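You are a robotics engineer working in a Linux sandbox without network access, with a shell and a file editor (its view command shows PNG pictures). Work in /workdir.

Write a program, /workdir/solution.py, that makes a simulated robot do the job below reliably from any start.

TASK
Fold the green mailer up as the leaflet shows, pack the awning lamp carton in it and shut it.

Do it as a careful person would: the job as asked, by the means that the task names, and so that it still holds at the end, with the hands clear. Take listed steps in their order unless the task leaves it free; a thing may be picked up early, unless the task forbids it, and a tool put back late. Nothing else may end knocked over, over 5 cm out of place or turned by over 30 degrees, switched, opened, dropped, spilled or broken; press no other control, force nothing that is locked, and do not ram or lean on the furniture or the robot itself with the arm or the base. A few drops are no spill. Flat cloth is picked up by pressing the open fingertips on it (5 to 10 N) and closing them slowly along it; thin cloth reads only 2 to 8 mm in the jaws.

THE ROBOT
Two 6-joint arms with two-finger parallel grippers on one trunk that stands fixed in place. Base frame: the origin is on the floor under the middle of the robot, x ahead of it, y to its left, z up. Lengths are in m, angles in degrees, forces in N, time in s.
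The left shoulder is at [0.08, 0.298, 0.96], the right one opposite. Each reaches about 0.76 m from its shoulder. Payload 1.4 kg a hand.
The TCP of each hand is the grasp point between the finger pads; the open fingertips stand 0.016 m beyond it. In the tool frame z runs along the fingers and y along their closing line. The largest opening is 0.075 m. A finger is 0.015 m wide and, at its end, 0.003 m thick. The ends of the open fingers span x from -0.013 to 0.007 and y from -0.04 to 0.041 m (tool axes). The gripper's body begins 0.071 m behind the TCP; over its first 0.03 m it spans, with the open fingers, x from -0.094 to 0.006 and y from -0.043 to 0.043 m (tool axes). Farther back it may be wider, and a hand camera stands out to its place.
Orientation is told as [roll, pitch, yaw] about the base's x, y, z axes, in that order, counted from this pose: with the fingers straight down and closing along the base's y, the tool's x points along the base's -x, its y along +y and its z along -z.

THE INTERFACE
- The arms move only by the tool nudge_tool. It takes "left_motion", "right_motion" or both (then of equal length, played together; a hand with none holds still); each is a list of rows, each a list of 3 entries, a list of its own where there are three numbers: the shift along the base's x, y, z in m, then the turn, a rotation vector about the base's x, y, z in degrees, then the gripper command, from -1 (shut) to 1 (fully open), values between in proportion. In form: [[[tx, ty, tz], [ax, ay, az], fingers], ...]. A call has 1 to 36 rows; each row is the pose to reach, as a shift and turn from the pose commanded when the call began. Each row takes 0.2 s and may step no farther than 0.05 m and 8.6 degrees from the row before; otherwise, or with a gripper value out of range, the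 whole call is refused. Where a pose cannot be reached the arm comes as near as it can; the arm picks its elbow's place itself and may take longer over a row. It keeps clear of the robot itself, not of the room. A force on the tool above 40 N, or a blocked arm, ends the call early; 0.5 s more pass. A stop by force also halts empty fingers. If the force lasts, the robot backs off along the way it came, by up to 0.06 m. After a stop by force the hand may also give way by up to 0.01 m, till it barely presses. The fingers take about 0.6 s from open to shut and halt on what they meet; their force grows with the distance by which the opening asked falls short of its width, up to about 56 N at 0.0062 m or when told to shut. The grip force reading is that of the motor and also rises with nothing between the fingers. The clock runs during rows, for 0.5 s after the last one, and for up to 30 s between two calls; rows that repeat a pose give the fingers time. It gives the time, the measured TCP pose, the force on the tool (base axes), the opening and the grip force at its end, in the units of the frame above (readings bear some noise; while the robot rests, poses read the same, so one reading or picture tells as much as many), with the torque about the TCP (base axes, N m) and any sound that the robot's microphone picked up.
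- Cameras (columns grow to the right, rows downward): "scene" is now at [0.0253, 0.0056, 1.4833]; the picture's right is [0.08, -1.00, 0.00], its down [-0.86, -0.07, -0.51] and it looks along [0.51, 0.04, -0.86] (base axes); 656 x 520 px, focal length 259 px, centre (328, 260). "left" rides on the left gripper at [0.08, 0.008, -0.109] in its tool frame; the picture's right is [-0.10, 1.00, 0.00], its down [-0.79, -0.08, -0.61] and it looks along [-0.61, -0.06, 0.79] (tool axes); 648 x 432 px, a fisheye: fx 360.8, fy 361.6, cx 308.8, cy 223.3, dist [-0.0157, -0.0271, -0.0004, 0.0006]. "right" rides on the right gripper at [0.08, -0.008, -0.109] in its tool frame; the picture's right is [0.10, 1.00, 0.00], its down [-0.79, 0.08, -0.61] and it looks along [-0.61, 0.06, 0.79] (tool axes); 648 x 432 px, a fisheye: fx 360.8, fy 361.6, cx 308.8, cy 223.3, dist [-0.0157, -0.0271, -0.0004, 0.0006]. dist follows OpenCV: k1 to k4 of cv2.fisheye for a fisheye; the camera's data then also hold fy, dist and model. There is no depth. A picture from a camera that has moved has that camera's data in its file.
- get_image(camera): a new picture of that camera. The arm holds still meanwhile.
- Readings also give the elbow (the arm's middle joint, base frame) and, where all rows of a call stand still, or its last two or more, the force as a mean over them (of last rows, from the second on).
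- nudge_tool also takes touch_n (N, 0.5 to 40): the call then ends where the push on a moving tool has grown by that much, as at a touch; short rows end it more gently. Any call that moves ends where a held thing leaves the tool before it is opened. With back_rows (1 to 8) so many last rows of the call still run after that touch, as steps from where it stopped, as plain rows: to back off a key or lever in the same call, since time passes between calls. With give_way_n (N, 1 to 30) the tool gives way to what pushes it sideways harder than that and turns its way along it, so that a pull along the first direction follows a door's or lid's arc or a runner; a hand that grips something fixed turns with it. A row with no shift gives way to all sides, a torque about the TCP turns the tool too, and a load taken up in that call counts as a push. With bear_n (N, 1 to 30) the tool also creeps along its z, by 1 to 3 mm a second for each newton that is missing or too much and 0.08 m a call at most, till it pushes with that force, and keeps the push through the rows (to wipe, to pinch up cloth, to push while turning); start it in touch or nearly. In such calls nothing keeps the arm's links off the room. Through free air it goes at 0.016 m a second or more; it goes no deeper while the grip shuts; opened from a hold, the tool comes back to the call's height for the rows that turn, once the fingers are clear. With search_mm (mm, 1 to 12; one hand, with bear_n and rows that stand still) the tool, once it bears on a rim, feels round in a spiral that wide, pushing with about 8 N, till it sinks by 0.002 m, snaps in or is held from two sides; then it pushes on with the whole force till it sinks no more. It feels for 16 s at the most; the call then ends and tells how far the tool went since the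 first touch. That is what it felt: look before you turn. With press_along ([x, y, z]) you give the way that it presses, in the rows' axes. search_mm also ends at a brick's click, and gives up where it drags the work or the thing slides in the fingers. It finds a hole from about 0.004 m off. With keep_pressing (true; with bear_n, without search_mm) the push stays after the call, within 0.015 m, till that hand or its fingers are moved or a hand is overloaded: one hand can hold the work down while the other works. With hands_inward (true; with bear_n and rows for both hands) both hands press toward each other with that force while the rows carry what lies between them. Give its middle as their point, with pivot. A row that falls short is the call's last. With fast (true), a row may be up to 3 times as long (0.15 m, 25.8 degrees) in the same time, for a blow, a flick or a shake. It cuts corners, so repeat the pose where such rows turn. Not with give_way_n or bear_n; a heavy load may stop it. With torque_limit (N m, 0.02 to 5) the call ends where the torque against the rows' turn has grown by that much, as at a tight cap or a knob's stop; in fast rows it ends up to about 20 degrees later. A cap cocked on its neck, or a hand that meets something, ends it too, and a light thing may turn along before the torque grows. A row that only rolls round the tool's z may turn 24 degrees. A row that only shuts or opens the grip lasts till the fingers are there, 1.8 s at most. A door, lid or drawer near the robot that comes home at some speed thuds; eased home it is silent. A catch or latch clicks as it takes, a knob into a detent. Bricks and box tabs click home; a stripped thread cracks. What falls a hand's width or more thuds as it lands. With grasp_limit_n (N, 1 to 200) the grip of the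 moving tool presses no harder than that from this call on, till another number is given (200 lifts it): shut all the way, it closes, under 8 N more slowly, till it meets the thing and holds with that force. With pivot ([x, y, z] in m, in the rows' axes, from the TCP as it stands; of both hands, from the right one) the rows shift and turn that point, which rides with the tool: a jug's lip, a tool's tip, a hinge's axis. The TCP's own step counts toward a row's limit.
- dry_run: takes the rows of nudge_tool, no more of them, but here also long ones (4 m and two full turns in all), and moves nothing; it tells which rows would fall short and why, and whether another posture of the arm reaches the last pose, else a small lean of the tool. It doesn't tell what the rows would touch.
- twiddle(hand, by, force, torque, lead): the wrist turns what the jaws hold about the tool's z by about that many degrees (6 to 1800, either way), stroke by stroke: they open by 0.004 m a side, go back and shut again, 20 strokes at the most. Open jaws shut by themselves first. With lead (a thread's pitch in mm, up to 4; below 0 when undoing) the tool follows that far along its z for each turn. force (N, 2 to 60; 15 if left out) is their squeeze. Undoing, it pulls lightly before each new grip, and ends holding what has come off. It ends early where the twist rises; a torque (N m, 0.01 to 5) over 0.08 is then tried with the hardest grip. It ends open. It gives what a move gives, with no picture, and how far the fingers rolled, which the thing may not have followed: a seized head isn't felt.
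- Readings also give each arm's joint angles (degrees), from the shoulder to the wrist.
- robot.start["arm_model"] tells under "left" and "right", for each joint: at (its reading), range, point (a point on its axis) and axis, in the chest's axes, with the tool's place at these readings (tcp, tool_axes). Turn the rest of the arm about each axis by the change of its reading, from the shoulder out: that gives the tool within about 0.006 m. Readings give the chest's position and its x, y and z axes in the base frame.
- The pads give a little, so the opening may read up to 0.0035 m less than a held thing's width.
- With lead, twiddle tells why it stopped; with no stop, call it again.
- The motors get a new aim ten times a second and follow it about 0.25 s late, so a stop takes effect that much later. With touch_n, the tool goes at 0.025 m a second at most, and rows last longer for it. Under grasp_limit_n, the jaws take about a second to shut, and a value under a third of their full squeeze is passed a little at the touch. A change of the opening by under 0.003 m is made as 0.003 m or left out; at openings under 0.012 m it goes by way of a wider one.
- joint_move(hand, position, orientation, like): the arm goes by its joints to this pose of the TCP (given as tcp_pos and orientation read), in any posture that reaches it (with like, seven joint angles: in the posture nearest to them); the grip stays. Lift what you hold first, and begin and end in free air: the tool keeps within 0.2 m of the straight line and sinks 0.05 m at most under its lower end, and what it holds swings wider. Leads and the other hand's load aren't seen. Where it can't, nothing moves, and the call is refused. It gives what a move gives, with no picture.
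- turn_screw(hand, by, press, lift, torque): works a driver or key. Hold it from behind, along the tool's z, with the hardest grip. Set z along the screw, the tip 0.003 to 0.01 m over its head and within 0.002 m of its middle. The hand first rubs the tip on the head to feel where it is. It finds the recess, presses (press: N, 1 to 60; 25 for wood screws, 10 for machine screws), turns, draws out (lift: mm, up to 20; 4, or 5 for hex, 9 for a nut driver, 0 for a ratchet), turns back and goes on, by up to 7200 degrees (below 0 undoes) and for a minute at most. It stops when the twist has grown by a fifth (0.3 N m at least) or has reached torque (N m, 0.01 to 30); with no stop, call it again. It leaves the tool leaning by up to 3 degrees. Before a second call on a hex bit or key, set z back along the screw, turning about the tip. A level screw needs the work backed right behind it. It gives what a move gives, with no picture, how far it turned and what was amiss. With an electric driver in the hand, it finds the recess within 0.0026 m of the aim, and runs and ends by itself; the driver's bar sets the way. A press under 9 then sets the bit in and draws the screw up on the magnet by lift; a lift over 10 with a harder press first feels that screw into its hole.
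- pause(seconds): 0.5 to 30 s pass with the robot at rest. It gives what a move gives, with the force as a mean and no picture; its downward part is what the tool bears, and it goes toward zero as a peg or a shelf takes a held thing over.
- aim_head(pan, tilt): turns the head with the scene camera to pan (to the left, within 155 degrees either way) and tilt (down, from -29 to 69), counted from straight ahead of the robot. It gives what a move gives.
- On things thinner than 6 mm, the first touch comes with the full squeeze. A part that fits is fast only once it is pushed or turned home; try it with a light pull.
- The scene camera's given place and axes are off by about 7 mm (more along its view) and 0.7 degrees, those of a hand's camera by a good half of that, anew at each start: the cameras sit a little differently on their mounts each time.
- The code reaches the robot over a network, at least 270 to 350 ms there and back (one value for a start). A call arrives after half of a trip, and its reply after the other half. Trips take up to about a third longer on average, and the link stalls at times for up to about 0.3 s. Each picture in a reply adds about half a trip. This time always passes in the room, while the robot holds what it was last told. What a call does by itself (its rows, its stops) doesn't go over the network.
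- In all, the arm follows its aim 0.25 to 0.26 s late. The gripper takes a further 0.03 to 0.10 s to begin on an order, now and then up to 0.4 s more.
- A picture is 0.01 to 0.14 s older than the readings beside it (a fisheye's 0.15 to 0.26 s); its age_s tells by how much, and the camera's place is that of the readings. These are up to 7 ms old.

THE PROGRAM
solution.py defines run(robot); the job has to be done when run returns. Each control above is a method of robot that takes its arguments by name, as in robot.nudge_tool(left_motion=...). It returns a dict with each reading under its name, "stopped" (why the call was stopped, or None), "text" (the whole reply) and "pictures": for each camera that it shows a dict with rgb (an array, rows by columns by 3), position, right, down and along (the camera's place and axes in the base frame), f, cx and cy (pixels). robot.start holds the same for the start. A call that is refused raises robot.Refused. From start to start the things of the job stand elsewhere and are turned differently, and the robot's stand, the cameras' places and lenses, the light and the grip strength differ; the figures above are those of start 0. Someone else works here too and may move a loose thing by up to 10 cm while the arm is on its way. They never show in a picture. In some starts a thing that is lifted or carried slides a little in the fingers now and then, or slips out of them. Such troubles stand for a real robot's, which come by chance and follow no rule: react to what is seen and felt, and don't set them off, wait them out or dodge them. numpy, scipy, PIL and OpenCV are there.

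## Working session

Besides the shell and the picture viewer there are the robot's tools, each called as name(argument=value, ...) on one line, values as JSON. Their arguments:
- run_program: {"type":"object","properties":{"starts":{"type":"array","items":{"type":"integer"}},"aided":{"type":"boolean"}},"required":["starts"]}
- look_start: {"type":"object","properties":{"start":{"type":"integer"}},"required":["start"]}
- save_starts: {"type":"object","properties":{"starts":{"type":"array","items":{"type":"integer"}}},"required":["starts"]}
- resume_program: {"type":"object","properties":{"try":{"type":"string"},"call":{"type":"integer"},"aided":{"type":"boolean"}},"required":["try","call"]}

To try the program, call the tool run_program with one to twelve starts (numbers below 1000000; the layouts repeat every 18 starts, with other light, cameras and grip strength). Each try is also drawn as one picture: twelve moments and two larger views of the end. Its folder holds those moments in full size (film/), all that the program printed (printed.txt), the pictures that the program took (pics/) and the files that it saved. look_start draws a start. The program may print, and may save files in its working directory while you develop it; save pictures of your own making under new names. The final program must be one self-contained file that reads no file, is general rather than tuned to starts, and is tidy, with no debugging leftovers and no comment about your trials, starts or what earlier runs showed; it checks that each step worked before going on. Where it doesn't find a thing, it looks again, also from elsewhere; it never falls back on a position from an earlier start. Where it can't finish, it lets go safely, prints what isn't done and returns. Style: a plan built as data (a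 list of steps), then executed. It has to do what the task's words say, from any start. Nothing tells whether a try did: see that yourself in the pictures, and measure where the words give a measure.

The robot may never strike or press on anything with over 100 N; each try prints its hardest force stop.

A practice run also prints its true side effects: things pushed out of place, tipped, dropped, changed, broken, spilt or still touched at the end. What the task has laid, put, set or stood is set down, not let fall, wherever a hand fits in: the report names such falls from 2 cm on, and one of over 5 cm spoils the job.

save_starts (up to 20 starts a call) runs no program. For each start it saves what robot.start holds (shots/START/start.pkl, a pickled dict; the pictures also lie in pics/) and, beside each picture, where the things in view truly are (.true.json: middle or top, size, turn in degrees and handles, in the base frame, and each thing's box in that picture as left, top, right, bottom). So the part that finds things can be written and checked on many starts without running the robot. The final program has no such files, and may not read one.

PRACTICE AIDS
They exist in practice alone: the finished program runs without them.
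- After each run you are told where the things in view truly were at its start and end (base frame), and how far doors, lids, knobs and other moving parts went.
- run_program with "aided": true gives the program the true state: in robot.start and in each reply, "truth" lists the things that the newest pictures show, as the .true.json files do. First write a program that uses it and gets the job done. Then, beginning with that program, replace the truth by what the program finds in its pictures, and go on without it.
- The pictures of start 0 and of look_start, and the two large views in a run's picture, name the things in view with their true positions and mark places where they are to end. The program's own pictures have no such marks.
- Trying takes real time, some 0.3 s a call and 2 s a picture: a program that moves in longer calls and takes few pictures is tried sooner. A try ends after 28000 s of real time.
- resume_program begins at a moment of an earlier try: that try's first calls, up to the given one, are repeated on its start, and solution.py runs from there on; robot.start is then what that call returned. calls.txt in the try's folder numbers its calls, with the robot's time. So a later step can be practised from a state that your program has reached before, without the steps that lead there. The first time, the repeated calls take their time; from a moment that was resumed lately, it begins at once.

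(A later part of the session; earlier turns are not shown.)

```bash
cd /workdir; cat src/kin.py src/cam.py src/model.py src/body.py
```

```text
import re
from collections import namedtuple

import cv2
import numpy as np
from scipy import ndimage
from scipy.spatial.transform import Rotation

SIDES = ("left", "right")
MIRROR = {"left": -1.0, "right": 1.0}
DOWN = np.diag([-1.0, 1.0, -1.0])
WRIST_TO_TCP = np.array([0.044, 0.0, 0.1663])
UPPER_ARM, FOREARM, FOREARM_BEND, WRIST_LINK = 0.264, np.hypot(0.245, 0.06), np.arctan2(0.06, 0.245), 0.074
JOINT_LOW = np.radians([-148, -88, -88, -178, -88, -118])
JOINT_HIGH = np.radians([148, 118, 85, -2, 88, 118])


def vec(*values):
    return np.array(values, float)


def unit(v):
    return np.asarray(v, float) / np.linalg.norm(v)


def rx(a):
    c, s = np.cos(a), np.sin(a)
    return np.array([[1, 0, 0], [0, c, -s], [0, s, c]])


def ry(a):
    c, s = np.cos(a), np.sin(a)
    return np.array([[c, 0, s], [0, 1, 0], [-s, 0, c]])


def rz(a):
    c, s = np.cos(a), np.sin(a)
    return np.array([[c, -s, 0], [s, c, 0], [0, 0, 1]])


def turn(rotvec):
    return cv2.Rodrigues(np.asarray(rotvec, float))[0]


def rotvec(R):
    return Rotation.from_matrix(R).as_rotvec()


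def pose(R=np.eye(3), p=(0, 0, 0)):
    T = np.eye(4)
    T[:3, :3], T[:3, 3] = R, p
    return T


def nudged(x):
    """A small motion: a shift, then a rotation vector."""
    return pose(turn(x[3:]), x[:3])


def inverse(T):
    return pose(T[:3, :3].T, -T[:3, :3].T @ T[:3, 3])


def apply(T, points):
    return np.asarray(points, float) @ T[:3, :3].T + T[:3, 3]


def blend(A, B, t):
    return pose(turn(t * rotvec(B[:3, :3] @ A[:3, :3].T)) @ A[:3, :3], (1 - t) * A[:3, 3] + t * B[:3, 3])


def gap(A, B):
    """Distance and angle between two poses."""
    return np.linalg.norm(A[:3, 3] - B[:3, 3]), np.linalg.norm(rotvec(B[:3, :3] @ A[:3, :3].T))


def arm_base(side):
    return vec(0.06, -0.3 * MIRROR[side], 0.96)


def chain(side, q):
    """Tool pose, and a point on and the direction of each joint's axis."""
    R0 = rz(q[0])
    R1, R2, R3 = R0 @ ry(q[1]), R0 @ ry(q[1] + q[2]), R0 @ ry(q[1] + q[2] + q[3])
    R4 = R3 @ rx(-q[4])
    R5 = R4 @ rz(-q[5]) @ DOWN
    shoulder = arm_base(side) + 0.02 * R0[:, 0]
    elbow = shoulder + UPPER_ARM * R1[:, 2]
    wrist = elbow + R2 @ vec(0.245, 0, 0.06)
    centre = wrist - WRIST_LINK * R3[:, 2]
    points = np.array([arm_base(side), shoulder, elbow, wrist, centre, centre])
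    axes = np.array([R0[:, 2], R0[:, 1], R0[:, 1], R0[:, 1], -R3[:, 0], -R4[:, 2]])
    return pose(R5, centre + R5 @ WRIST_TO_TCP), points, axes


def forward(side, q):
    return chain(side, q)[0]


def jacobian(side, q):
    T, points, axes = chain(side, q)
    return np.vstack([np.cross(axes, T[:3, 3] - points).T, axes.T])


def solve(side, T):
    """Joint angles for a tool pose, and the room (rad) left to the nearest limit; below 0: out of reach."""
    centre = T[:3, 3] - T[:3, :3] @ WRIST_TO_TCP - arm_base(side)
    yaw = np.arctan2(centre[1], centre[0])
    M = rz(-yaw) @ T[:3, :3] @ DOWN
    pitch = np.arctan2(M[0, 2], M[2, 2])
    swing = np.arcsin(np.clip(M[1, 2], -1, 1))
    roll = -np.arctan2(M[1, 0], M[1, 1])
    r = np.hypot(centre[0], centre[1]) - 0.02 + WRIST_LINK * np.sin(pitch)
    h = centre[2] + WRIST_LINK * np.cos(pitch)
    c = (r * r + h * h - UPPER_ARM ** 2 - FOREARM ** 2) / (2 * UPPER_ARM * FOREARM)
    bend = np.arccos(np.clip(c, -1, 1))
    shoulder = np.arctan2(r, h) - np.arctan2(FOREARM * np.sin(bend), UPPER_ARM + FOREARM * np.cos(bend))
    elbow = bend - np.pi / 2 + FOREARM_BEND
    q = vec(yaw, shoulder, elbow, pitch - shoulder - elbow, swing, roll)
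    room = min((q - JOINT_LOW).min(), (JOINT_HIGH - q).min(), bend - 0.25 if c < 1 else 0.75 - c)
    return q, room


def read_pose(reply, side):
    R = Rotation.from_euler("xyz", reply[side + "_orientation"], degrees=True).as_matrix() @ DOWN
    return pose(R, reply[side + "_tcp_pos"])


def aim(pointing, back):
    """Tool axes: z along `pointing`, x (the camera's side) as near to `back` as can be."""
    z = unit(pointing)
    x = unit(np.asarray(back, float) - np.dot(back, z) * z)
    return np.column_stack([x, np.cross(z, x), z])


class View:
    """A picture with its lens. `read` is the camera's pose as the robot tells it, `T` as it is believed to be.
    A hand's picture also has that arm's side and joint readings, and the camera's pose on the hand."""

    def __init__(self, picture, side=None, joints=None, mount=None):
        self.rgb, self.side, self.joints, self.mount = np.asarray(picture["rgb"]), side, joints, mount
        axes = np.column_stack([picture["right"], picture["down"], picture["along"]])
        self.T = self.read = pose(Rotation.from_matrix(axes).as_matrix(), picture["position"])
        self.colours = Colours(self.rgb)
        self.focal = vec(picture["f"], picture.get("fy", picture["f"]))
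        self.centre = vec(picture["cx"], picture["cy"])
        self.dist = np.asarray(picture["dist"]) if picture.get("model") == "fisheye" else None

    def bend(self, angle):
        a2 = angle * angle
        return angle * (1 + a2 * (self.dist[0] + a2 * (self.dist[1] + a2 * (self.dist[2] + a2 * self.dist[3]))))

    def pixels(self, points):
        """Pixels of points that are given in the camera's own frame."""
        if self.dist is None:
            return points[..., :2] / np.maximum(points[..., 2:], 1e-3) * self.focal + self.centre
        r = np.maximum(np.linalg.norm(points[..., :2], axis=-1, keepdims=True), 1e-9)
        angle = np.minimum(np.arctan2(r, points[..., 2:]), 1.45)
        return points[..., :2] / r * self.bend(angle) * self.focal + self.centre

    def project(self, points):
        return self.pixels(apply(inverse(self.T), points))


def sample(image, pixels):
    """An image's values at pixels; 0 outside it."""
    flat = pixels.reshape(-1, 2).astype(np.float32)
    rows = np.pad(flat, ((0, 256 - len(flat) % 256), (0, 0))).reshape(-1, 256, 2)
    return cv2.remap(image, rows[..., 0], rows[..., 1], cv2.INTER_LINEAR, borderValue=0).ravel()[:len(flat)].reshape(pixels.shape[:-1])


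# The mailer's frame: origin on the table under the middle of its floor, u to the right, v toward the lid, z up.
UP, RIGHT, AWAY = vec(0, 0, 1), vec(1, 0, 0), vec(0, 1, 0)
TABLE, CARD = 0.74, 0.003
HALF_U, HALF_V, WALL = 0.1083, 0.0665, 0.063
EAR_U, WING_U, TOP_U, INNER_U, END_U = 0.105, 0.0965, 0.1713, 0.1782, 0.2392
LID_V, FLAP_V, END_V = 0.1294, 0.2591, 0.3153


def both_halves(points):
    return points + [(-u, v) for u, v in points[::-1]]


def make_panels():
    """name: (parent, point on the crease, direction of the crease, outline in the flat blank)"""
    panels = {
        "floor": (None, (0, 0), (1, 0), both_halves([(HALF_U, -HALF_V), (HALF_U, HALF_V)])),
        "front": ("floor", (0, -HALF_V), (-1, 0), both_halves(
            [(0.003, -0.119), (0.008, -0.1225), (0.0108, -LID_V), (EAR_U, -LID_V), (EAR_U, -HALF_V)])),
        "back": ("floor", (0, HALF_V), (1, 0), both_halves([(EAR_U, HALF_V), (EAR_U, LID_V)])),
        "lid": ("back", (0, LID_V), (1, 0), both_halves([(WING_U, LID_V), (WING_U, FLAP_V)])),
        "flap": ("lid", (0, FLAP_V), (1, 0), both_halves(
            [(0.0925, FLAP_V), (0.0918, 0.299), (0.0888, 0.3065), (0.083, 0.3122), (0.075, END_V)])),
    }
    ear = [(EAR_U, 0.0695), (0.162, 0.0695), (0.1674, 0.0745), (0.1674, 0.1118), (0.145, 0.1243), (EAR_U, 0.1272)]
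    wing = [(WING_U, 0.133), (0.106, 0.1343), (0.1175, 0.1408), (0.131, 0.155), (0.141, 0.170), (0.1507, 0.188),
            (0.1507, 0.233), (WING_U, 0.2527)]
    for side, s in MIRROR.items():
        def add(name, parent, crease, outline):
            panels[f"{side} {name}"] = (parent, (s * crease, 0), (0, -s), [(s * u, v) for u, v in outline])
        add("front ear", "front", EAR_U, [(u, -v) for u, v in ear])
        add("back ear", "back", EAR_U, ear)
        add("outer", "floor", HALF_U, [(HALF_U, -HALF_V), (TOP_U, -HALF_V), (TOP_U, HALF_V), (HALF_U, HALF_V)])
        add("top", f"{side} outer", TOP_U, [(TOP_U, -0.0635), (INNER_U, -0.0635), (INNER_U, 0.0635), (TOP_U, 0.0635)])
        add("inner", f"{side} top", INNER_U, [(INNER_U, -0.0632), (END_U, -0.0602), (END_U, 0.0602), (INNER_U, 0.0632)])
        add("wing", "lid", WING_U, wing)
    return panels


PANELS = make_panels()


def fold(angles):
    """Where each panel of the flat blank gets to, for crease angles in degrees."""
    placed = {"floor": np.eye(4)}
    for name, (parent, point, axis, _) in PANELS.items():
        if parent:
            R, pivot = turn(vec(*axis, 0) * np.radians(angles.get(name, 0.0))), vec(*point, CARD / 2)
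            placed[name] = placed[parent] @ pose(R, pivot - R @ pivot)
    return placed


def crease(name, angles={}):
    """A panel's crease in the mailer's frame: a point on it, and its direction."""
    parent, point, axis, _ = PANELS[name]
    M = fold(angles)[parent]
    return apply(M, vec(*point, CARD / 2)), M[:3, :3] @ vec(*axis, 0)


def lineage(name):
    return [name, *lineage(PANELS[name][0])] if name else []


def place_at(x, y, yaw):
    """A pose on the table."""
    return pose(rz(np.radians(yaw)), (x, y, TABLE))


def close_to(A, B, distance, degrees):
    return gap(A, B)[0] < distance and gap(A, B)[1] < np.radians(degrees)


def bearing(T):
    return np.degrees(np.arctan2(T[1, 0], T[0, 0]))


class Shape:
    """Flat faces of one thickness, each given by its outline in its own frame.
    Points are strung along the outlines, each with its face, its outward direction and whether the edge is a cut one."""

    def __init__(self, outlines, thickness=0.0):
        self.names, self.thickness, self.rings, self.planes = list(outlines), thickness, {}, {}
        points, outward, face = [], [], []
        for k, (name, outline) in enumerate(outlines.items()):
            corners, ring = np.array(outline, float), []
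            sense = np.sign(cv2.contourArea(np.float32(corners), True))
            for a, b in zip(corners, np.roll(corners, -1, 0)):
                n, d = max(1, round(np.linalg.norm(b - a) / 0.005)), unit(b - a)
                points += [(*(a + (b - a) * (i + 0.5) / n), thickness / 2) for i in range(n)]
                ring += [(*(a + (b - a) * i / n), thickness / 2) for i in range(0, n, 3)]
                outward += [sense * vec(d[1], -d[0], 0)] * n
                face += [k] * n
            hull = cv2.convexHull(np.float32(corners))[:, 0].astype(float)
            normals = np.array([unit((d[1], -d[0])) for d in np.roll(hull, -1, 0) - hull])
            self.rings[name], self.planes[name] = np.array(ring), (normals, np.sum(normals * hull, 1))
        self.points, self.outward, self.face = np.array(points), np.array(outward), np.array(face)
        self.cut = np.all([self.beside(name, self.points + 0.001 * self.outward) > 0 for name in outlines], 0) & (thickness > 0)

    def beside(self, name, points):
        """How far outside a face's outline points in its own frame lie; below 0 on the face."""
        normals, offsets = self.planes[name]
        return (points[:, :2] @ normals.T - offsets).max(1)

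    def clearance(self, placed, points):
        """How far points lie from the nearest face."""
        local = {name: apply(inverse(M), points) for name, M in placed.items()}
        return np.min([np.hypot(np.maximum(self.beside(name, p), 0), p[:, 2] - self.thickness / 2)
                       for name, p in local.items()], 0) - self.thickness / 2


def rectangle(x, y):
    return [(-x / 2, -y / 2), (x / 2, -y / 2), (x / 2, y / 2), (-x / 2, y / 2)]


def box_clearance(T, size, points):
    """How far points lie from a block of that size about a pose."""
    outside = np.abs(apply(inverse(T), points)) - np.asarray(size) / 2
    return np.linalg.norm(np.maximum(outside, 0), axis=1) + np.minimum(outside.max(1), 0)


def carried(T, placed):
    return {name: T @ M for name, M in placed.items()}


CARTON_SIZE = vec(0.13, 0.052, 0.032)
CARTON_LYING = pose(p=CARTON_SIZE * UP / 2)
CARTON_POINTS = np.array([(x, y, z) for x in (-1, -0.5, 0, 0.5, 1) for y in (-1, 1) for z in (-1, 1)]) * CARTON_SIZE / 2
CARTON_FACES = {(k, s): pose(np.roll(np.eye(3), -k - 1, 1), s * np.eye(3)[k] * CARTON_SIZE / 2) for k in range(3) for s in (-1, 1)}
LEAFLET_FACES = {"board": pose(rx(np.radians(60))) @ pose(p=(0, 0.15, 0))}
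MAILER = Shape({name: panel[3] for name, panel in PANELS.items()}, CARD)
CARTON = Shape({(k, s): rectangle(*np.roll(CARTON_SIZE, -k - 1)[:2]) for k, s in CARTON_FACES})
LEAFLET = Shape({"board": rectangle(0.42, 0.3)})
CREASES, FLAT = MAILER.names[1:], fold({})


# An arm as balls: (frame, centre, radius). Frames: finger (y from the pad's face), tool, wrist link, forearm.
BALLS = [("finger", (0, 0.001, 0.012), 0.007), ("finger", (-0.002, 0.003, -0.009), 0.011),
         ("finger", (-0.034, 0.012, -0.036), 0.012), ("finger", (-0.087, 0.017, -0.062), 0.012),
         ("finger", (0, 0.016, -0.053), 0.012), ("finger", (-0.06, 0.014, -0.05), 0.012),
         ("finger", (-0.016, 0.007, -0.02), 0.01), ("tool", (-0.003, 0.036, -0.075), 0.012),
         ("tool", (-0.003, -0.036, -0.075), 0.012), ("tool", (-0.085, 0.036, -0.08), 0.012),
         ("tool", (-0.085, -0.036, -0.08), 0.012), ("tool", (-0.044, 0, -0.112), 0.033),
         ("tool", (-0.044, 0, -0.168), 0.036), ("tool", (-0.09, 0, -0.102), 0.016), ("tool", (0.012, 0, -0.116), 0.013),
         ("tool", (0.05, 0, -0.116), 0.013), ("tool", (0.089, 0, -0.12), 0.021), ("wrist", (0.074, 0, 0), 0.036),
         ("wrist", (0.071, 0, 0.025), 0.034), ("wrist", (0.005, 0, 0.072), 0.053), ("forearm", (-0.06, 0, -0.023), 0.035),
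         ("forearm", (-0.13, 0, -0.035), 0.038), ("forearm", (-0.2, 0, -0.05), 0.04)]
PLATFORM = vec(-0.3, -0.436, 0.784), vec(0.158, 0.436, 0.865)
BALL_FRAME = np.array([{"wrist": 1, "forearm": 2}.get(f, 0) for f, _, _ in BALLS] + [0] * 7)
BALL_CENTRE = np.array([c for _, c, _ in BALLS] + [vec(*c) * (1, -1, 1) for _, c, _ in BALLS[:7]])
BALL_RADIUS = np.array([r for _, _, r in BALLS + BALLS[:7]])
BALL_SPREAD = np.outer([0.5] * 7 + [0] * (len(BALLS) - 7) + [-0.5] * 7, vec(0, 1, 0))
WORKING = np.where(BALL_SPREAD[:, 1] == 0, 0, np.where(BALL_CENTRE[:, 2] < -0.03, 0.006, 1))


def balls(side, q, opening):
    T, points, _ = chain(side, q)
    frames = np.array([T, pose(rz(q[0]) @ ry(q[1:4].sum()), points[4]), pose(rz(q[0]) @ ry(q[1:3].sum()), points[3])])
    F = frames[BALL_FRAME]
    return np.einsum("nij,nj->ni", F[:, :3, :3], BALL_CENTRE + opening * BALL_SPREAD) + F[:, :3, 3]


def body_clearance(side, centres):
    """Room between an arm's balls and the robot's platform and that arm's own foot."""
    outside = np.maximum(PLATFORM[0] - centres, centres - PLATFORM[1])
    platform = np.linalg.norm(np.maximum(outside, 0), axis=1) + np.minimum(outside.max(1), 0)
    foot = np.linalg.norm(centres[:, :2] - arm_base(side)[:2], axis=1) - 0.08 + 9 * (centres[:, 2] > 1.03)
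    return (np.minimum(platform, foot) - BALL_RADIUS).min()


def arm_clearance(a, b):
    return (np.linalg.norm(a[:, None] - b, axis=2) - BALL_RADIUS[:, None] - BALL_RADIUS).min()
```

```bash
cd /workdir; cat src/sight.py src/belief.py src/mount.py src/table.py
```

```text
class Colours:
    """What each pixel of a picture shows. For each shape: `evidence` for or against it and, where its edges are
    measured, the pixels that are surely `inside` and `outside` and a `tint` that falls across the edge."""

    def __init__(self, rgb):
        r, g, b = cv2.split(cv2.GaussianBlur(rgb.astype(np.float32), (0, 0), 0.7))
        over_red, over_blue = (g - r) / (g + r + 12), (g - b) / (g + b + 12)
        bright = g > 0.72 * np.percentile(g, 98)
        yellow = (over_blue + 1.7 * over_red > 0.11) & (over_red < np.where(bright, 0.02, -0.04)) & (r > 70)
        olive = (over_red > -0.02) & (over_blue > 0.11) & (over_red <= 0.09) & ~bright & (g > 60)
        green = olive | (over_red > 0.09) & (over_blue > 0.05) & (over_blue > 0.3 * over_red) & (g > 22)
        yellow = ndimage.binary_opening(yellow, np.ones((2, 2)))
        wood = (over_red < -0.025) & (over_blue > 0.07) & (r > 70) & ~yellow
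        label = bright & ~(wood | green | yellow) & ndimage.maximum_filter(yellow, 25)
        clear = wood | (over_red < 0.06) & (g > 100) & ~yellow & ~olive
        green, yellow, wood, label, clear = map(np.float32, (green, yellow, wood, label, clear))
        self.wood, self.light = wood, g
        self.evidence = {MAILER: green - 0.7 * wood - 0.3 * clear, CARTON: yellow + 0.45 * label - 0.5 * (wood + green)}
        self.edges = {MAILER: (green, clear, g - r), CARTON: (yellow + label, wood + green, cv2.GaussianBlur(40 * (yellow + label), (0, 0), 1))}


def fill(size, outlines):
    mask = np.zeros(size, np.uint8)
    for outline in outlines:
        cv2.fillPoly(mask, [np.round(np.clip(outline, -3000, 3000) * 8).astype(np.int32)], 1, shift=3)
    return mask.astype(np.float32)


def silhouette(view, shape, placed):
    """Mask of a shape in a picture; its faces are placed in the base frame."""
    rings = [apply(inverse(view.T) @ M, shape.rings[name]) for name, M in placed.items()]
    return fill(view.rgb.shape[:2], [view.pixels(ring) for ring in rings if ring[:, 2].max() > 0])


CELL, MAP_CORNER, MAP_SIZE = 0.005, vec(-0.1, -1.0), (320, 400)
MAP_POINTS = np.dstack([*(np.indices(MAP_SIZE) * CELL + MAP_CORNER[:, None, None]), np.full(MAP_SIZE, TABLE)])


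def cells(points):
    """Column and row of points in a map of the table."""
    return (points[..., 1::-1] - MAP_CORNER[::-1]) / CELL


def table_map(view, image):
    return sample(image, view.pixels(apply(inverse(view.T), MAP_POINTS)))


def shadow(eye, shape, placed):
    """What a shape hides of the table's map from an eye."""
    rings = [apply(M, shape.rings[name]) - eye for name, M in placed.items()]
    return fill(MAP_SIZE, [cells(eye + ring * (TABLE - eye[2]) / ring[:, 2:]) for ring in rings])


def grown(mask, distance):
    return np.float32(cv2.distanceTransform(np.uint8(mask < 0.5), cv2.DIST_L2, 3) * CELL <= distance)


def locate(eye, evidence, shape, faces, guess, turns):
    """Where a shape fits a map of evidence best, turned from a guess by one of some angles; and the share of it that shows."""
    spectrum, best = np.fft.rfft2(evidence), (-np.inf,)
    for angle in turns:
        T = guess @ pose(rz(np.radians(angle)))
        inside = shadow(eye, shape, carried(T, faces))
        score = np.fft.irfft2(spectrum * np.fft.rfft2(1.5 * inside - 0.5 * grown(inside, 0.015)).conj(), MAP_SIZE)
        shift = np.array(np.unravel_index(score.argmax(), MAP_SIZE))
        if score.max() > best[0]:
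            best = score.max(), T, shift, np.roll(inside, shift, (0, 1))
    _, T, shift, inside = best
    found = (cells(T[:3, 3])[::-1] + shift) % MAP_SIZE * CELL + MAP_CORNER
    return pose(T[:3, :3], (*found, T[2, 3])), np.sum((evidence > 0) * inside) / (inside.sum() + 1)


def search(view, evidence, shape, faces, guess, span):
    """Locates a shape coarsely, within a span of turns either way, and then finely, as it is seen from its new place."""
    for turns in (np.arange(-span, span, 6), np.arange(-30, 31, 5), np.arange(-8, 9, 2), (-1, 0, 1)):
        guess, share = locate(view.T[:3, 3], evidence, shape, faces, guess, turns)
    return guess, share


def rim_points(view, shape, placed, cuts):
    """The points of a shape's rims that lie on its silhouette or, with `cuts`, on a cut edge in plain view.
    Gives their faces, their places, their pixels and the outward direction in the picture."""
    frames = np.array([placed[name] for name in shape.names])[shape.face]
    points = np.einsum("nij,nj->ni", frames[:, :3, :3], shape.points) + frames[:, :3, 3]
    outward, up = np.einsum("nij,nj->ni", frames[:, :3, :3], shape.outward), frames[:, :3, 2]
    sight = view.T[:3, 3] - points
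    facing = np.sum(sight * outward, 1) > 0
    side = np.sign(np.sum(sight * up, 1)) * np.where(facing & ~shape.cut, -1, 1)
    points = points + side[:, None] * up * shape.thickness / 2
    at = view.project(points)
    along = view.project(points + 0.001 * np.cross(outward, up)) - at
    length = np.linalg.norm(along, axis=1)
    normal = along[:, ::-1] * (1, -1) / (length[:, None] + 1e-9)
    normal *= np.sign(np.sum(normal * (view.project(points + 0.001 * outward) - at), 1))[:, None]
    mask = silhouette(view, shape, placed)
    seen = np.all([sample(mask, at + distance * normal) < 0.3 for distance in (2.5, 4.5, 7)], 0)
    if cuts:
        plain = shape.cut & facing & (np.sum(normal * (view.project(points - side[:, None] * up * shape.thickness) - at), 1) > 3)
        for name, M in placed.items():
            eye, local = (apply(inverse(M), p) - (0, 0, shape.thickness / 2) for p in (view.T[:3, 3], points))
            behind = local[:, 2] * np.sign(eye[2]) < -shape.thickness
            plain[behind] &= shape.beside(name, eye + (local[behind] - eye) * eye[2] / (eye[2] - local[behind, 2:])) > 0.002
        seen |= plain
    seen &= (-sight @ view.T[:3, 2] > 0.25 * np.linalg.norm(sight, axis=1)) & (length > 0.1)
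    seen &= np.all((at > 3) & (at < np.array(mask.shape[::-1]) - 4), 1)
    return shape.face[seen], points[seen], at[seen], normal[seen]


def find_edges(images, at, normal, reach):
    """How far along each normal, within its reach, a shape really ends against its background; NaN where that is not seen."""
    steps = np.arange(-np.ceil(reach.max()) - 4, np.ceil(reach.max()) + 4.5)
    inside, outside, tint = (sample(image, at[:, None] + steps[:, None] * normal[:, None]) for image in images)
    fall, share = tint[:, 3:-5] - tint[:, 5:-3], np.abs(steps[4:-4]) / reach[:, None]
    padded = np.pad(fall, ((0, 0), (1, 1)), mode="edge")
    valid = (inside[:, 1:-7] > 0.5) & (outside[:, 6:-2] + outside[:, 7:-1] + outside[:, 8:] > 1.5)
    valid &= (fall >= padded[:, :-2]) & (fall >= padded[:, 2:]) & (fall > 6) & (share <= 1)
    k = np.where(valid, np.minimum(fall, 25) - 12 * share, -1e3).argmax(1)
    a, b, c = (padded[np.arange(len(at)), k + i] for i in range(3))
    offset = steps[4:-4][k] + np.clip(0.5 * (a - c) / np.minimum(a - 2 * b + c, -1e-3), -0.5, 0.5)
    return np.where(valid.any(1), offset, np.nan)


# The places of the unknowns: the mailer's and the carton's poses, the error of the head's camera, each arm's steady
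# joint errors and those that pass with its posture, and the crease angles.
MAILER_AT, CARTON_AT, HEAD_AT = np.arange(3), np.arange(3, 6), np.arange(6, 12)
JOINTS_AT = {side: 12 + 12 * k + np.arange(12).reshape(2, 6) for k, side in enumerate(SIDES)}
CREASE_AT = {name: 36 + k for k, name in enumerate(CREASES)}
STEADY_ERROR, PASSING_ERROR = np.radians([1.5, 1.5, 1.5, 3, 3, 3.5]), np.radians([0.3, 0.4, 0.4, 0.7, 0.7, 0.7])
MOVED_BY = np.array([[name in lineage(face) for name in CREASES] for face in MAILER.names])


def spins(points, axes):
    """Turns about axes through points, as twists."""
    return np.hstack([axes, np.cross(points, axes)])


def slides(directions):
    return np.hstack([0 * directions, directions])


class Belief:
    """What is believed about the things and the robot's errors. A Kalman filter fits it to the edges in the pictures."""

    def __init__(self):
        self.x = np.zeros(36 + len(CREASES))
        self.P = np.diag(np.r_[[1e-3] * 6, 0.007, 0.007, 0.012, [0.014] * 3, np.tile(np.r_[STEADY_ERROR, PASSING_ERROR], 2), [0.01] * len(CREASES)] ** 2)
        self.carton_on_table, self.postures, self.ranges, self.fixed = False, {}, {}, set()

    def mailer(self):
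        return place_at(*self.x[:2], np.degrees(self.x[2]))

    def carton(self):
        return place_at(*self.x[3:5], np.degrees(self.x[5])) @ CARTON_LYING

    def angles(self):
        return {name: np.degrees(self.x[k]) for name, k in CREASE_AT.items()}

    def offset(self, side):
        return self.x[JOINTS_AT[side]].sum(0)

    def doubt(self, at, spread):
        self.P[at, at] += np.square(spread)

    def put(self, at, T, spread=0.01):
        """The mailer or the carton is expected at a pose."""
        self.x[at] = *T[:2, 3], np.radians(bearing(T))
        self.doubt(at, spread * vec(1, 1, 7))
        self.carton_on_table |= at is CARTON_AT

    def bend(self, name, angle, spread=10):
        """A crease is expected at an angle, but may have stayed anywhere on its way there."""
        before = self.ranges.get(name, [self.angles()[name]])
        self.ranges[name] = min(*before, angle - 2 * spread), max(*before, angle + 2 * spread)
        self.x[CREASE_AT[name]] = np.radians(angle)
        self.doubt(CREASE_AT[name], np.radians(spread))

    def fix(self, name, angle):
        """A crease is held at an angle by the other panels."""
        k = CREASE_AT[name]
        self.x[k], self.P[k], self.P[:, k], self.P[k, k] = np.radians(angle), 0, 0, 1e-5
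        self.fixed.add(name)
        self.ranges.pop(name, None)

    def loosen(self):
        """Allows for what a touch may have done since the last look."""
        self.doubt(MAILER_AT, (0.005, 0.005, 0.025))
        self.doubt(CARTON_AT, (0.003, 0.003, 0.03))
        angles = self.angles()
        for name, k in CREASE_AT.items():
            raised = max(abs(angles[name]), abs(angles.get(PANELS[name][0], 0))) > 4
            self.doubt(k, np.radians(1.8 if raised and name not in self.fixed and "top" not in name else 0.2))

    def repose(self, side, joints):
        """The passing errors fade as an arm changes its posture."""
        kept, at = np.exp(-np.linalg.norm(joints - self.postures.get(side, joints)) / 0.7), JOINTS_AT[side][1]
        self.postures[side] = joints
        self.x[at] *= kept
        self.P[at] *= kept
        self.P[:, at] *= kept
        self.doubt(at, PASSING_ERROR * np.sqrt(1.05 - kept ** 2))

    def set_camera(self, view):
        """Puts a view's camera where it is believed to be; gives the unknowns that move it, and their twists."""
        if view.side is None:
            view.T = view.read @ nudged(self.x[HEAD_AT])
            return HEAD_AT, np.vstack([slides(view.T[:3, :3].T), spins(view.T[:3, 3], view.T[:3, :3].T)])
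        tool, points, axes = chain(view.side, view.joints + self.offset(view.side))
        view.T = tool @ view.mount
        return JOINTS_AT[view.side].ravel(), np.tile(spins(points, axes), (2, 1))

    def things(self):
        """Each shape with its placed faces, the unknowns that move it, their twists, and which of them move each face."""
        def on_table(T):
            return np.vstack([slides(np.eye(3)[:2]), spins(T[:3, 3], UP)])

        placed = carried(self.mailer(), fold(self.angles()))
        hinges = [spins(apply(placed[name], (*PANELS[name][1], CARD / 2)), placed[name][:3, :2] @ PANELS[name][2]) for name in CREASES]
        yield (MAILER, placed, [*MAILER_AT, *CREASE_AT.values()], np.vstack([on_table(self.mailer()), hinges]),
               np.hstack([np.ones((len(placed), 3)), MOVED_BY]))
        if self.carton_on_table:
            yield CARTON, carried(self.carton(), CARTON_FACES), CARTON_AT, on_table(self.carton()), np.ones((6, 3))

    def edges(self, view, shrink, cuts):
        """The edges found in a picture: how the unknowns move them, how far off they lie, their noise and their reach."""
        camera_at, camera_twists = self.set_camera(view)
        found = []
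        for shape, placed, at, twists, moved in self.things():
            faces, points, pixels, normal = rim_points(view, shape, placed, cuts)
            slope = np.column_stack([np.sum((view.project(points + 1e-4 * d) - pixels) * normal, 1) / 1e-4 for d in np.eye(3)])
            wrench, J = np.hstack([np.cross(points, slope), slope]), np.zeros((len(points), len(self.x)))
            J[:, at], J[:, camera_at] = wrench @ twists.T * moved[faces], -wrench @ camera_twists.T
            noise = np.hypot(0.5, 0.0007 * np.linalg.norm(slope, axis=1))
            reach = np.maximum(2 * noise + 1.5, shrink * np.minimum(2.5 * np.sqrt(np.sum(J @ self.P * J, 1)), 60))
            offset = find_edges(view.colours.edges[shape], pixels, normal, reach) if len(points) else noise
            found.append([column[~np.isnan(offset)] for column in (J, offset, noise, reach)])
        return map(np.concatenate, zip(*found))

    def absorb(self, view):
        """Fits the unknowns to a picture, looking for the edges ever nearer; gives the number of edge points that agree."""
        prior, weighing = self.x, np.linalg.inv(self.P)
        for shrink in (1, 0.7, 0.4, 0.2, 0.1, 0):
            J, offset, noise, reach = self.edges(view, shrink, view.side is not None and shrink < 0.5)
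            step = np.zeros(len(prior))
            for width in (1, 0.6, 0.4):
                width = np.maximum(width * reach, 2 * noise)
                weight = 0.15 / np.hypot(noise, 0.15 * width) ** 2 / (1 + ((offset - J @ step) / width) ** 2) ** 2
                known = weighing + J.T @ (J * weight[:, None])
                step = np.linalg.solve(known, J.T @ (weight * offset) + weighing @ (prior - self.x))
            self.x = self.x + step
        self.P = np.linalg.inv(known)
        self.set_camera(view)
        return int(np.sum(np.abs(offset - J @ step) < 2 * noise))

    def scan(self, views):
        """Tries the creases that were bent over their ranges, for the angles at which the mailer best covers the green."""
        for view in views:
            self.set_camera(view)
        for name in [name for name in CREASES if name in self.ranges]:
            angles, (low, high) = self.angles(), self.ranges.pop(name)
            trials = np.r_[angles[name], np.arange(max(low, -30), high + 3, 6)]
            spot = apply(self.mailer() @ fold(angles)[name], MAILER.rings[name].mean(0))
            scores = -cv2.contourArea(np.float32(PANELS[name][3])) * np.minimum(np.abs(trials - angles[name]) / 60, 0.25)
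            for view in views:
                pixel_area = np.sum((spot - view.T[:3, 3]) ** 2) / view.focal.prod()
                scores += [pixel_area * np.vdot(view.colours.evidence[MAILER], silhouette(
                    view, MAILER, carried(self.mailer(), fold({**angles, name: a})))) for a in trials]
            self.x[CREASE_AT[name]] = np.radians(trials[scores.argmax()])


# A finger's outline as its hand's camera sees it: (x, outward from the pad's face, z) in the tool frame.
FINGER_OUTLINE = np.array([(0.006, 0.025, -0.055), (0.006, 0.0073, -0.0111), (0.006, 0.0025, 0.0159),
                           (0.006, -0.0004, 0.0147), (-0.0076, 0.0002, 0.016), (-0.043, 0.0008, -0.031)])


def nominal_mount(side):
    s = MIRROR[side]
    axes = np.column_stack([(0.0975 * s, 0.995, 0), (-0.7865, 0.077 * s, -0.613), (-0.61, 0.0595 * s, 0.79)])
    return pose(Rotation.from_matrix(axes).as_matrix(), (0.08, -0.0078 * s, -0.1096))


def finger_rim(opening, outline=FINGER_OUTLINE, counts=(10, 12, 4, 5, 20)):
    """Points on both fingers' outlines, with a neighbour farther along each and the side on which the finger lies."""
    starts = np.vstack([np.linspace(a, b, 2 * n + 1)[1::2] for a, b, n in zip(outline, outline[1:], counts)])
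    ends = starts + 1e-4 * np.repeat([unit(d) for d in np.diff(outline, axis=0)], counts, axis=0)
    both = [np.vstack([(p + (0, opening / 2, 0)) * (1, s, 1) for s in (1, -1)]) for p in (starts, ends)]
    return both[0], both[1], np.repeat([1, -1], len(starts))


def fit_mount(view, side, opening):
    """The camera's true pose on its hand, from where it sees the open fingers."""
    light = np.log(cv2.GaussianBlur(view.rgb.astype(np.float32).max(2), (0, 0), 0.8) + 25)
    points, onward, sense = finger_rim(opening)
    sigma = vec(0.004, 0.004, 0.004, 0.007, 0.007, 0.007)

    def project(x, p=points):
        return view.pixels(apply(inverse(nominal_mount(side) @ nudged(x)), p))

    along = project(np.zeros(6), onward) - project(np.zeros(6))
    normal = along[:, ::-1] * (1, -1) * -sense[:, None] / np.linalg.norm(along, axis=1, keepdims=True)
    across = np.arange(-0.012, 0.0121, 0.0015)
    trials = [vec(a, b, c, 0, 0, 0) for a in across for b in across for c in across[::2]]
    at = np.array([project(x) for x in trials])
    x = trials[np.argmax(np.minimum(sample(light, at + 4 * normal) - sample(light, at - 4 * normal), 0.4).sum(1))]
    for reach in (8, 4, 3):
        at, steps = project(x), np.arange(-reach - 1, reach + 1.1, 0.25)
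        profile = np.exp(sample(light, at[:, None] + steps[:, None] * normal[:, None]))
        rise = profile[:, 8:] - profile[:, :-8]
        offset, good = steps[4:-4][rise.argmax(1)], rise.max(1) > 10
        J = np.column_stack([np.sum((project(x + 1e-3 * d) - at) * normal, 1) / 1e-3 for d in np.diag(sigma)])
        step = np.zeros(6)
        for width in (reach, 2, 1, 1):
            weight = good / (1 + ((offset - J @ step) / width) ** 2) ** 2
            step = np.linalg.solve(J.T @ (J * weight[:, None]) + np.eye(6), J.T @ (weight * offset) - x / sigma)
        x = x + step * sigma
    return nominal_mount(side) @ nudged(x)


def depth_in(mask):
    return cv2.distanceTransform(np.uint8(mask > 0.5), cv2.DIST_L2, 3) * CELL


class Table:
    """A map of the table from a picture in which the known things are `covered`: its top, the leaflet that
    stands on it, and what else lies there."""

    def __init__(self, view, covered):
        wood, light = table_map(view, view.colours.wood), view.colours.light
        covered = grown(table_map(view, covered), 0.01)
        patches = ndimage.label(ndimage.binary_opening(wood > 0.5, iterations=3))[0]
        sizes = np.bincount(patches.ravel(), patches.ravel() > 0, 1)
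        top = fill(MAP_SIZE, [cv2.convexHull(np.argwhere((sizes >= 0.25 * sizes.max())[patches])[:, ::-1])[:, 0]])
        self.leaflet = search(view, top * (1 - 2 * np.maximum(wood, covered)), LEAFLET, LEAFLET_FACES, place_at(0.65, 0, -90), 66)[0]
        behind = grown(shadow(view.T[:3, 3], LEAFLET, carried(self.leaflet, LEAFLET_FACES)), 0.01)
        self.inside, self.open = depth_in(top), grown(top, 0.025) * (1 - behind)
        darker = table_map(view, (cv2.medianBlur(np.uint8(light), 11) - light) / (light + 10)) > 0.13
        marks = ndimage.label(grown(darker & (self.inside > 0.035) & (covered + grown(behind, 0.02) == 0), 0.011))[0]
        lengths = vec(0, *(np.hypot(*marks[patch].shape) * CELL for patch in ndimage.find_objects(marks)))
        self.bare = depth_in(lengths[marks] < 0.08) + 0.008

    def evidence(self, view, shape):
        """The map of a picture's evidence for a shape, without the leaflet's drawings and the room around."""
        return table_map(view, view.colours.evidence[shape]) * self.open

    def from_edge(self, points):
        return sample(self.inside, cells(points)).min()

    def from_others(self, points):
        return sample(self.bare, cells(points)).min()

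    def from_leaflet(self, points):
        return box_clearance(self.leaflet @ LEAFLET_FACES["board"] @ pose(p=-0.02 * UP), (0.42, 0.3, 0.04), points)
```

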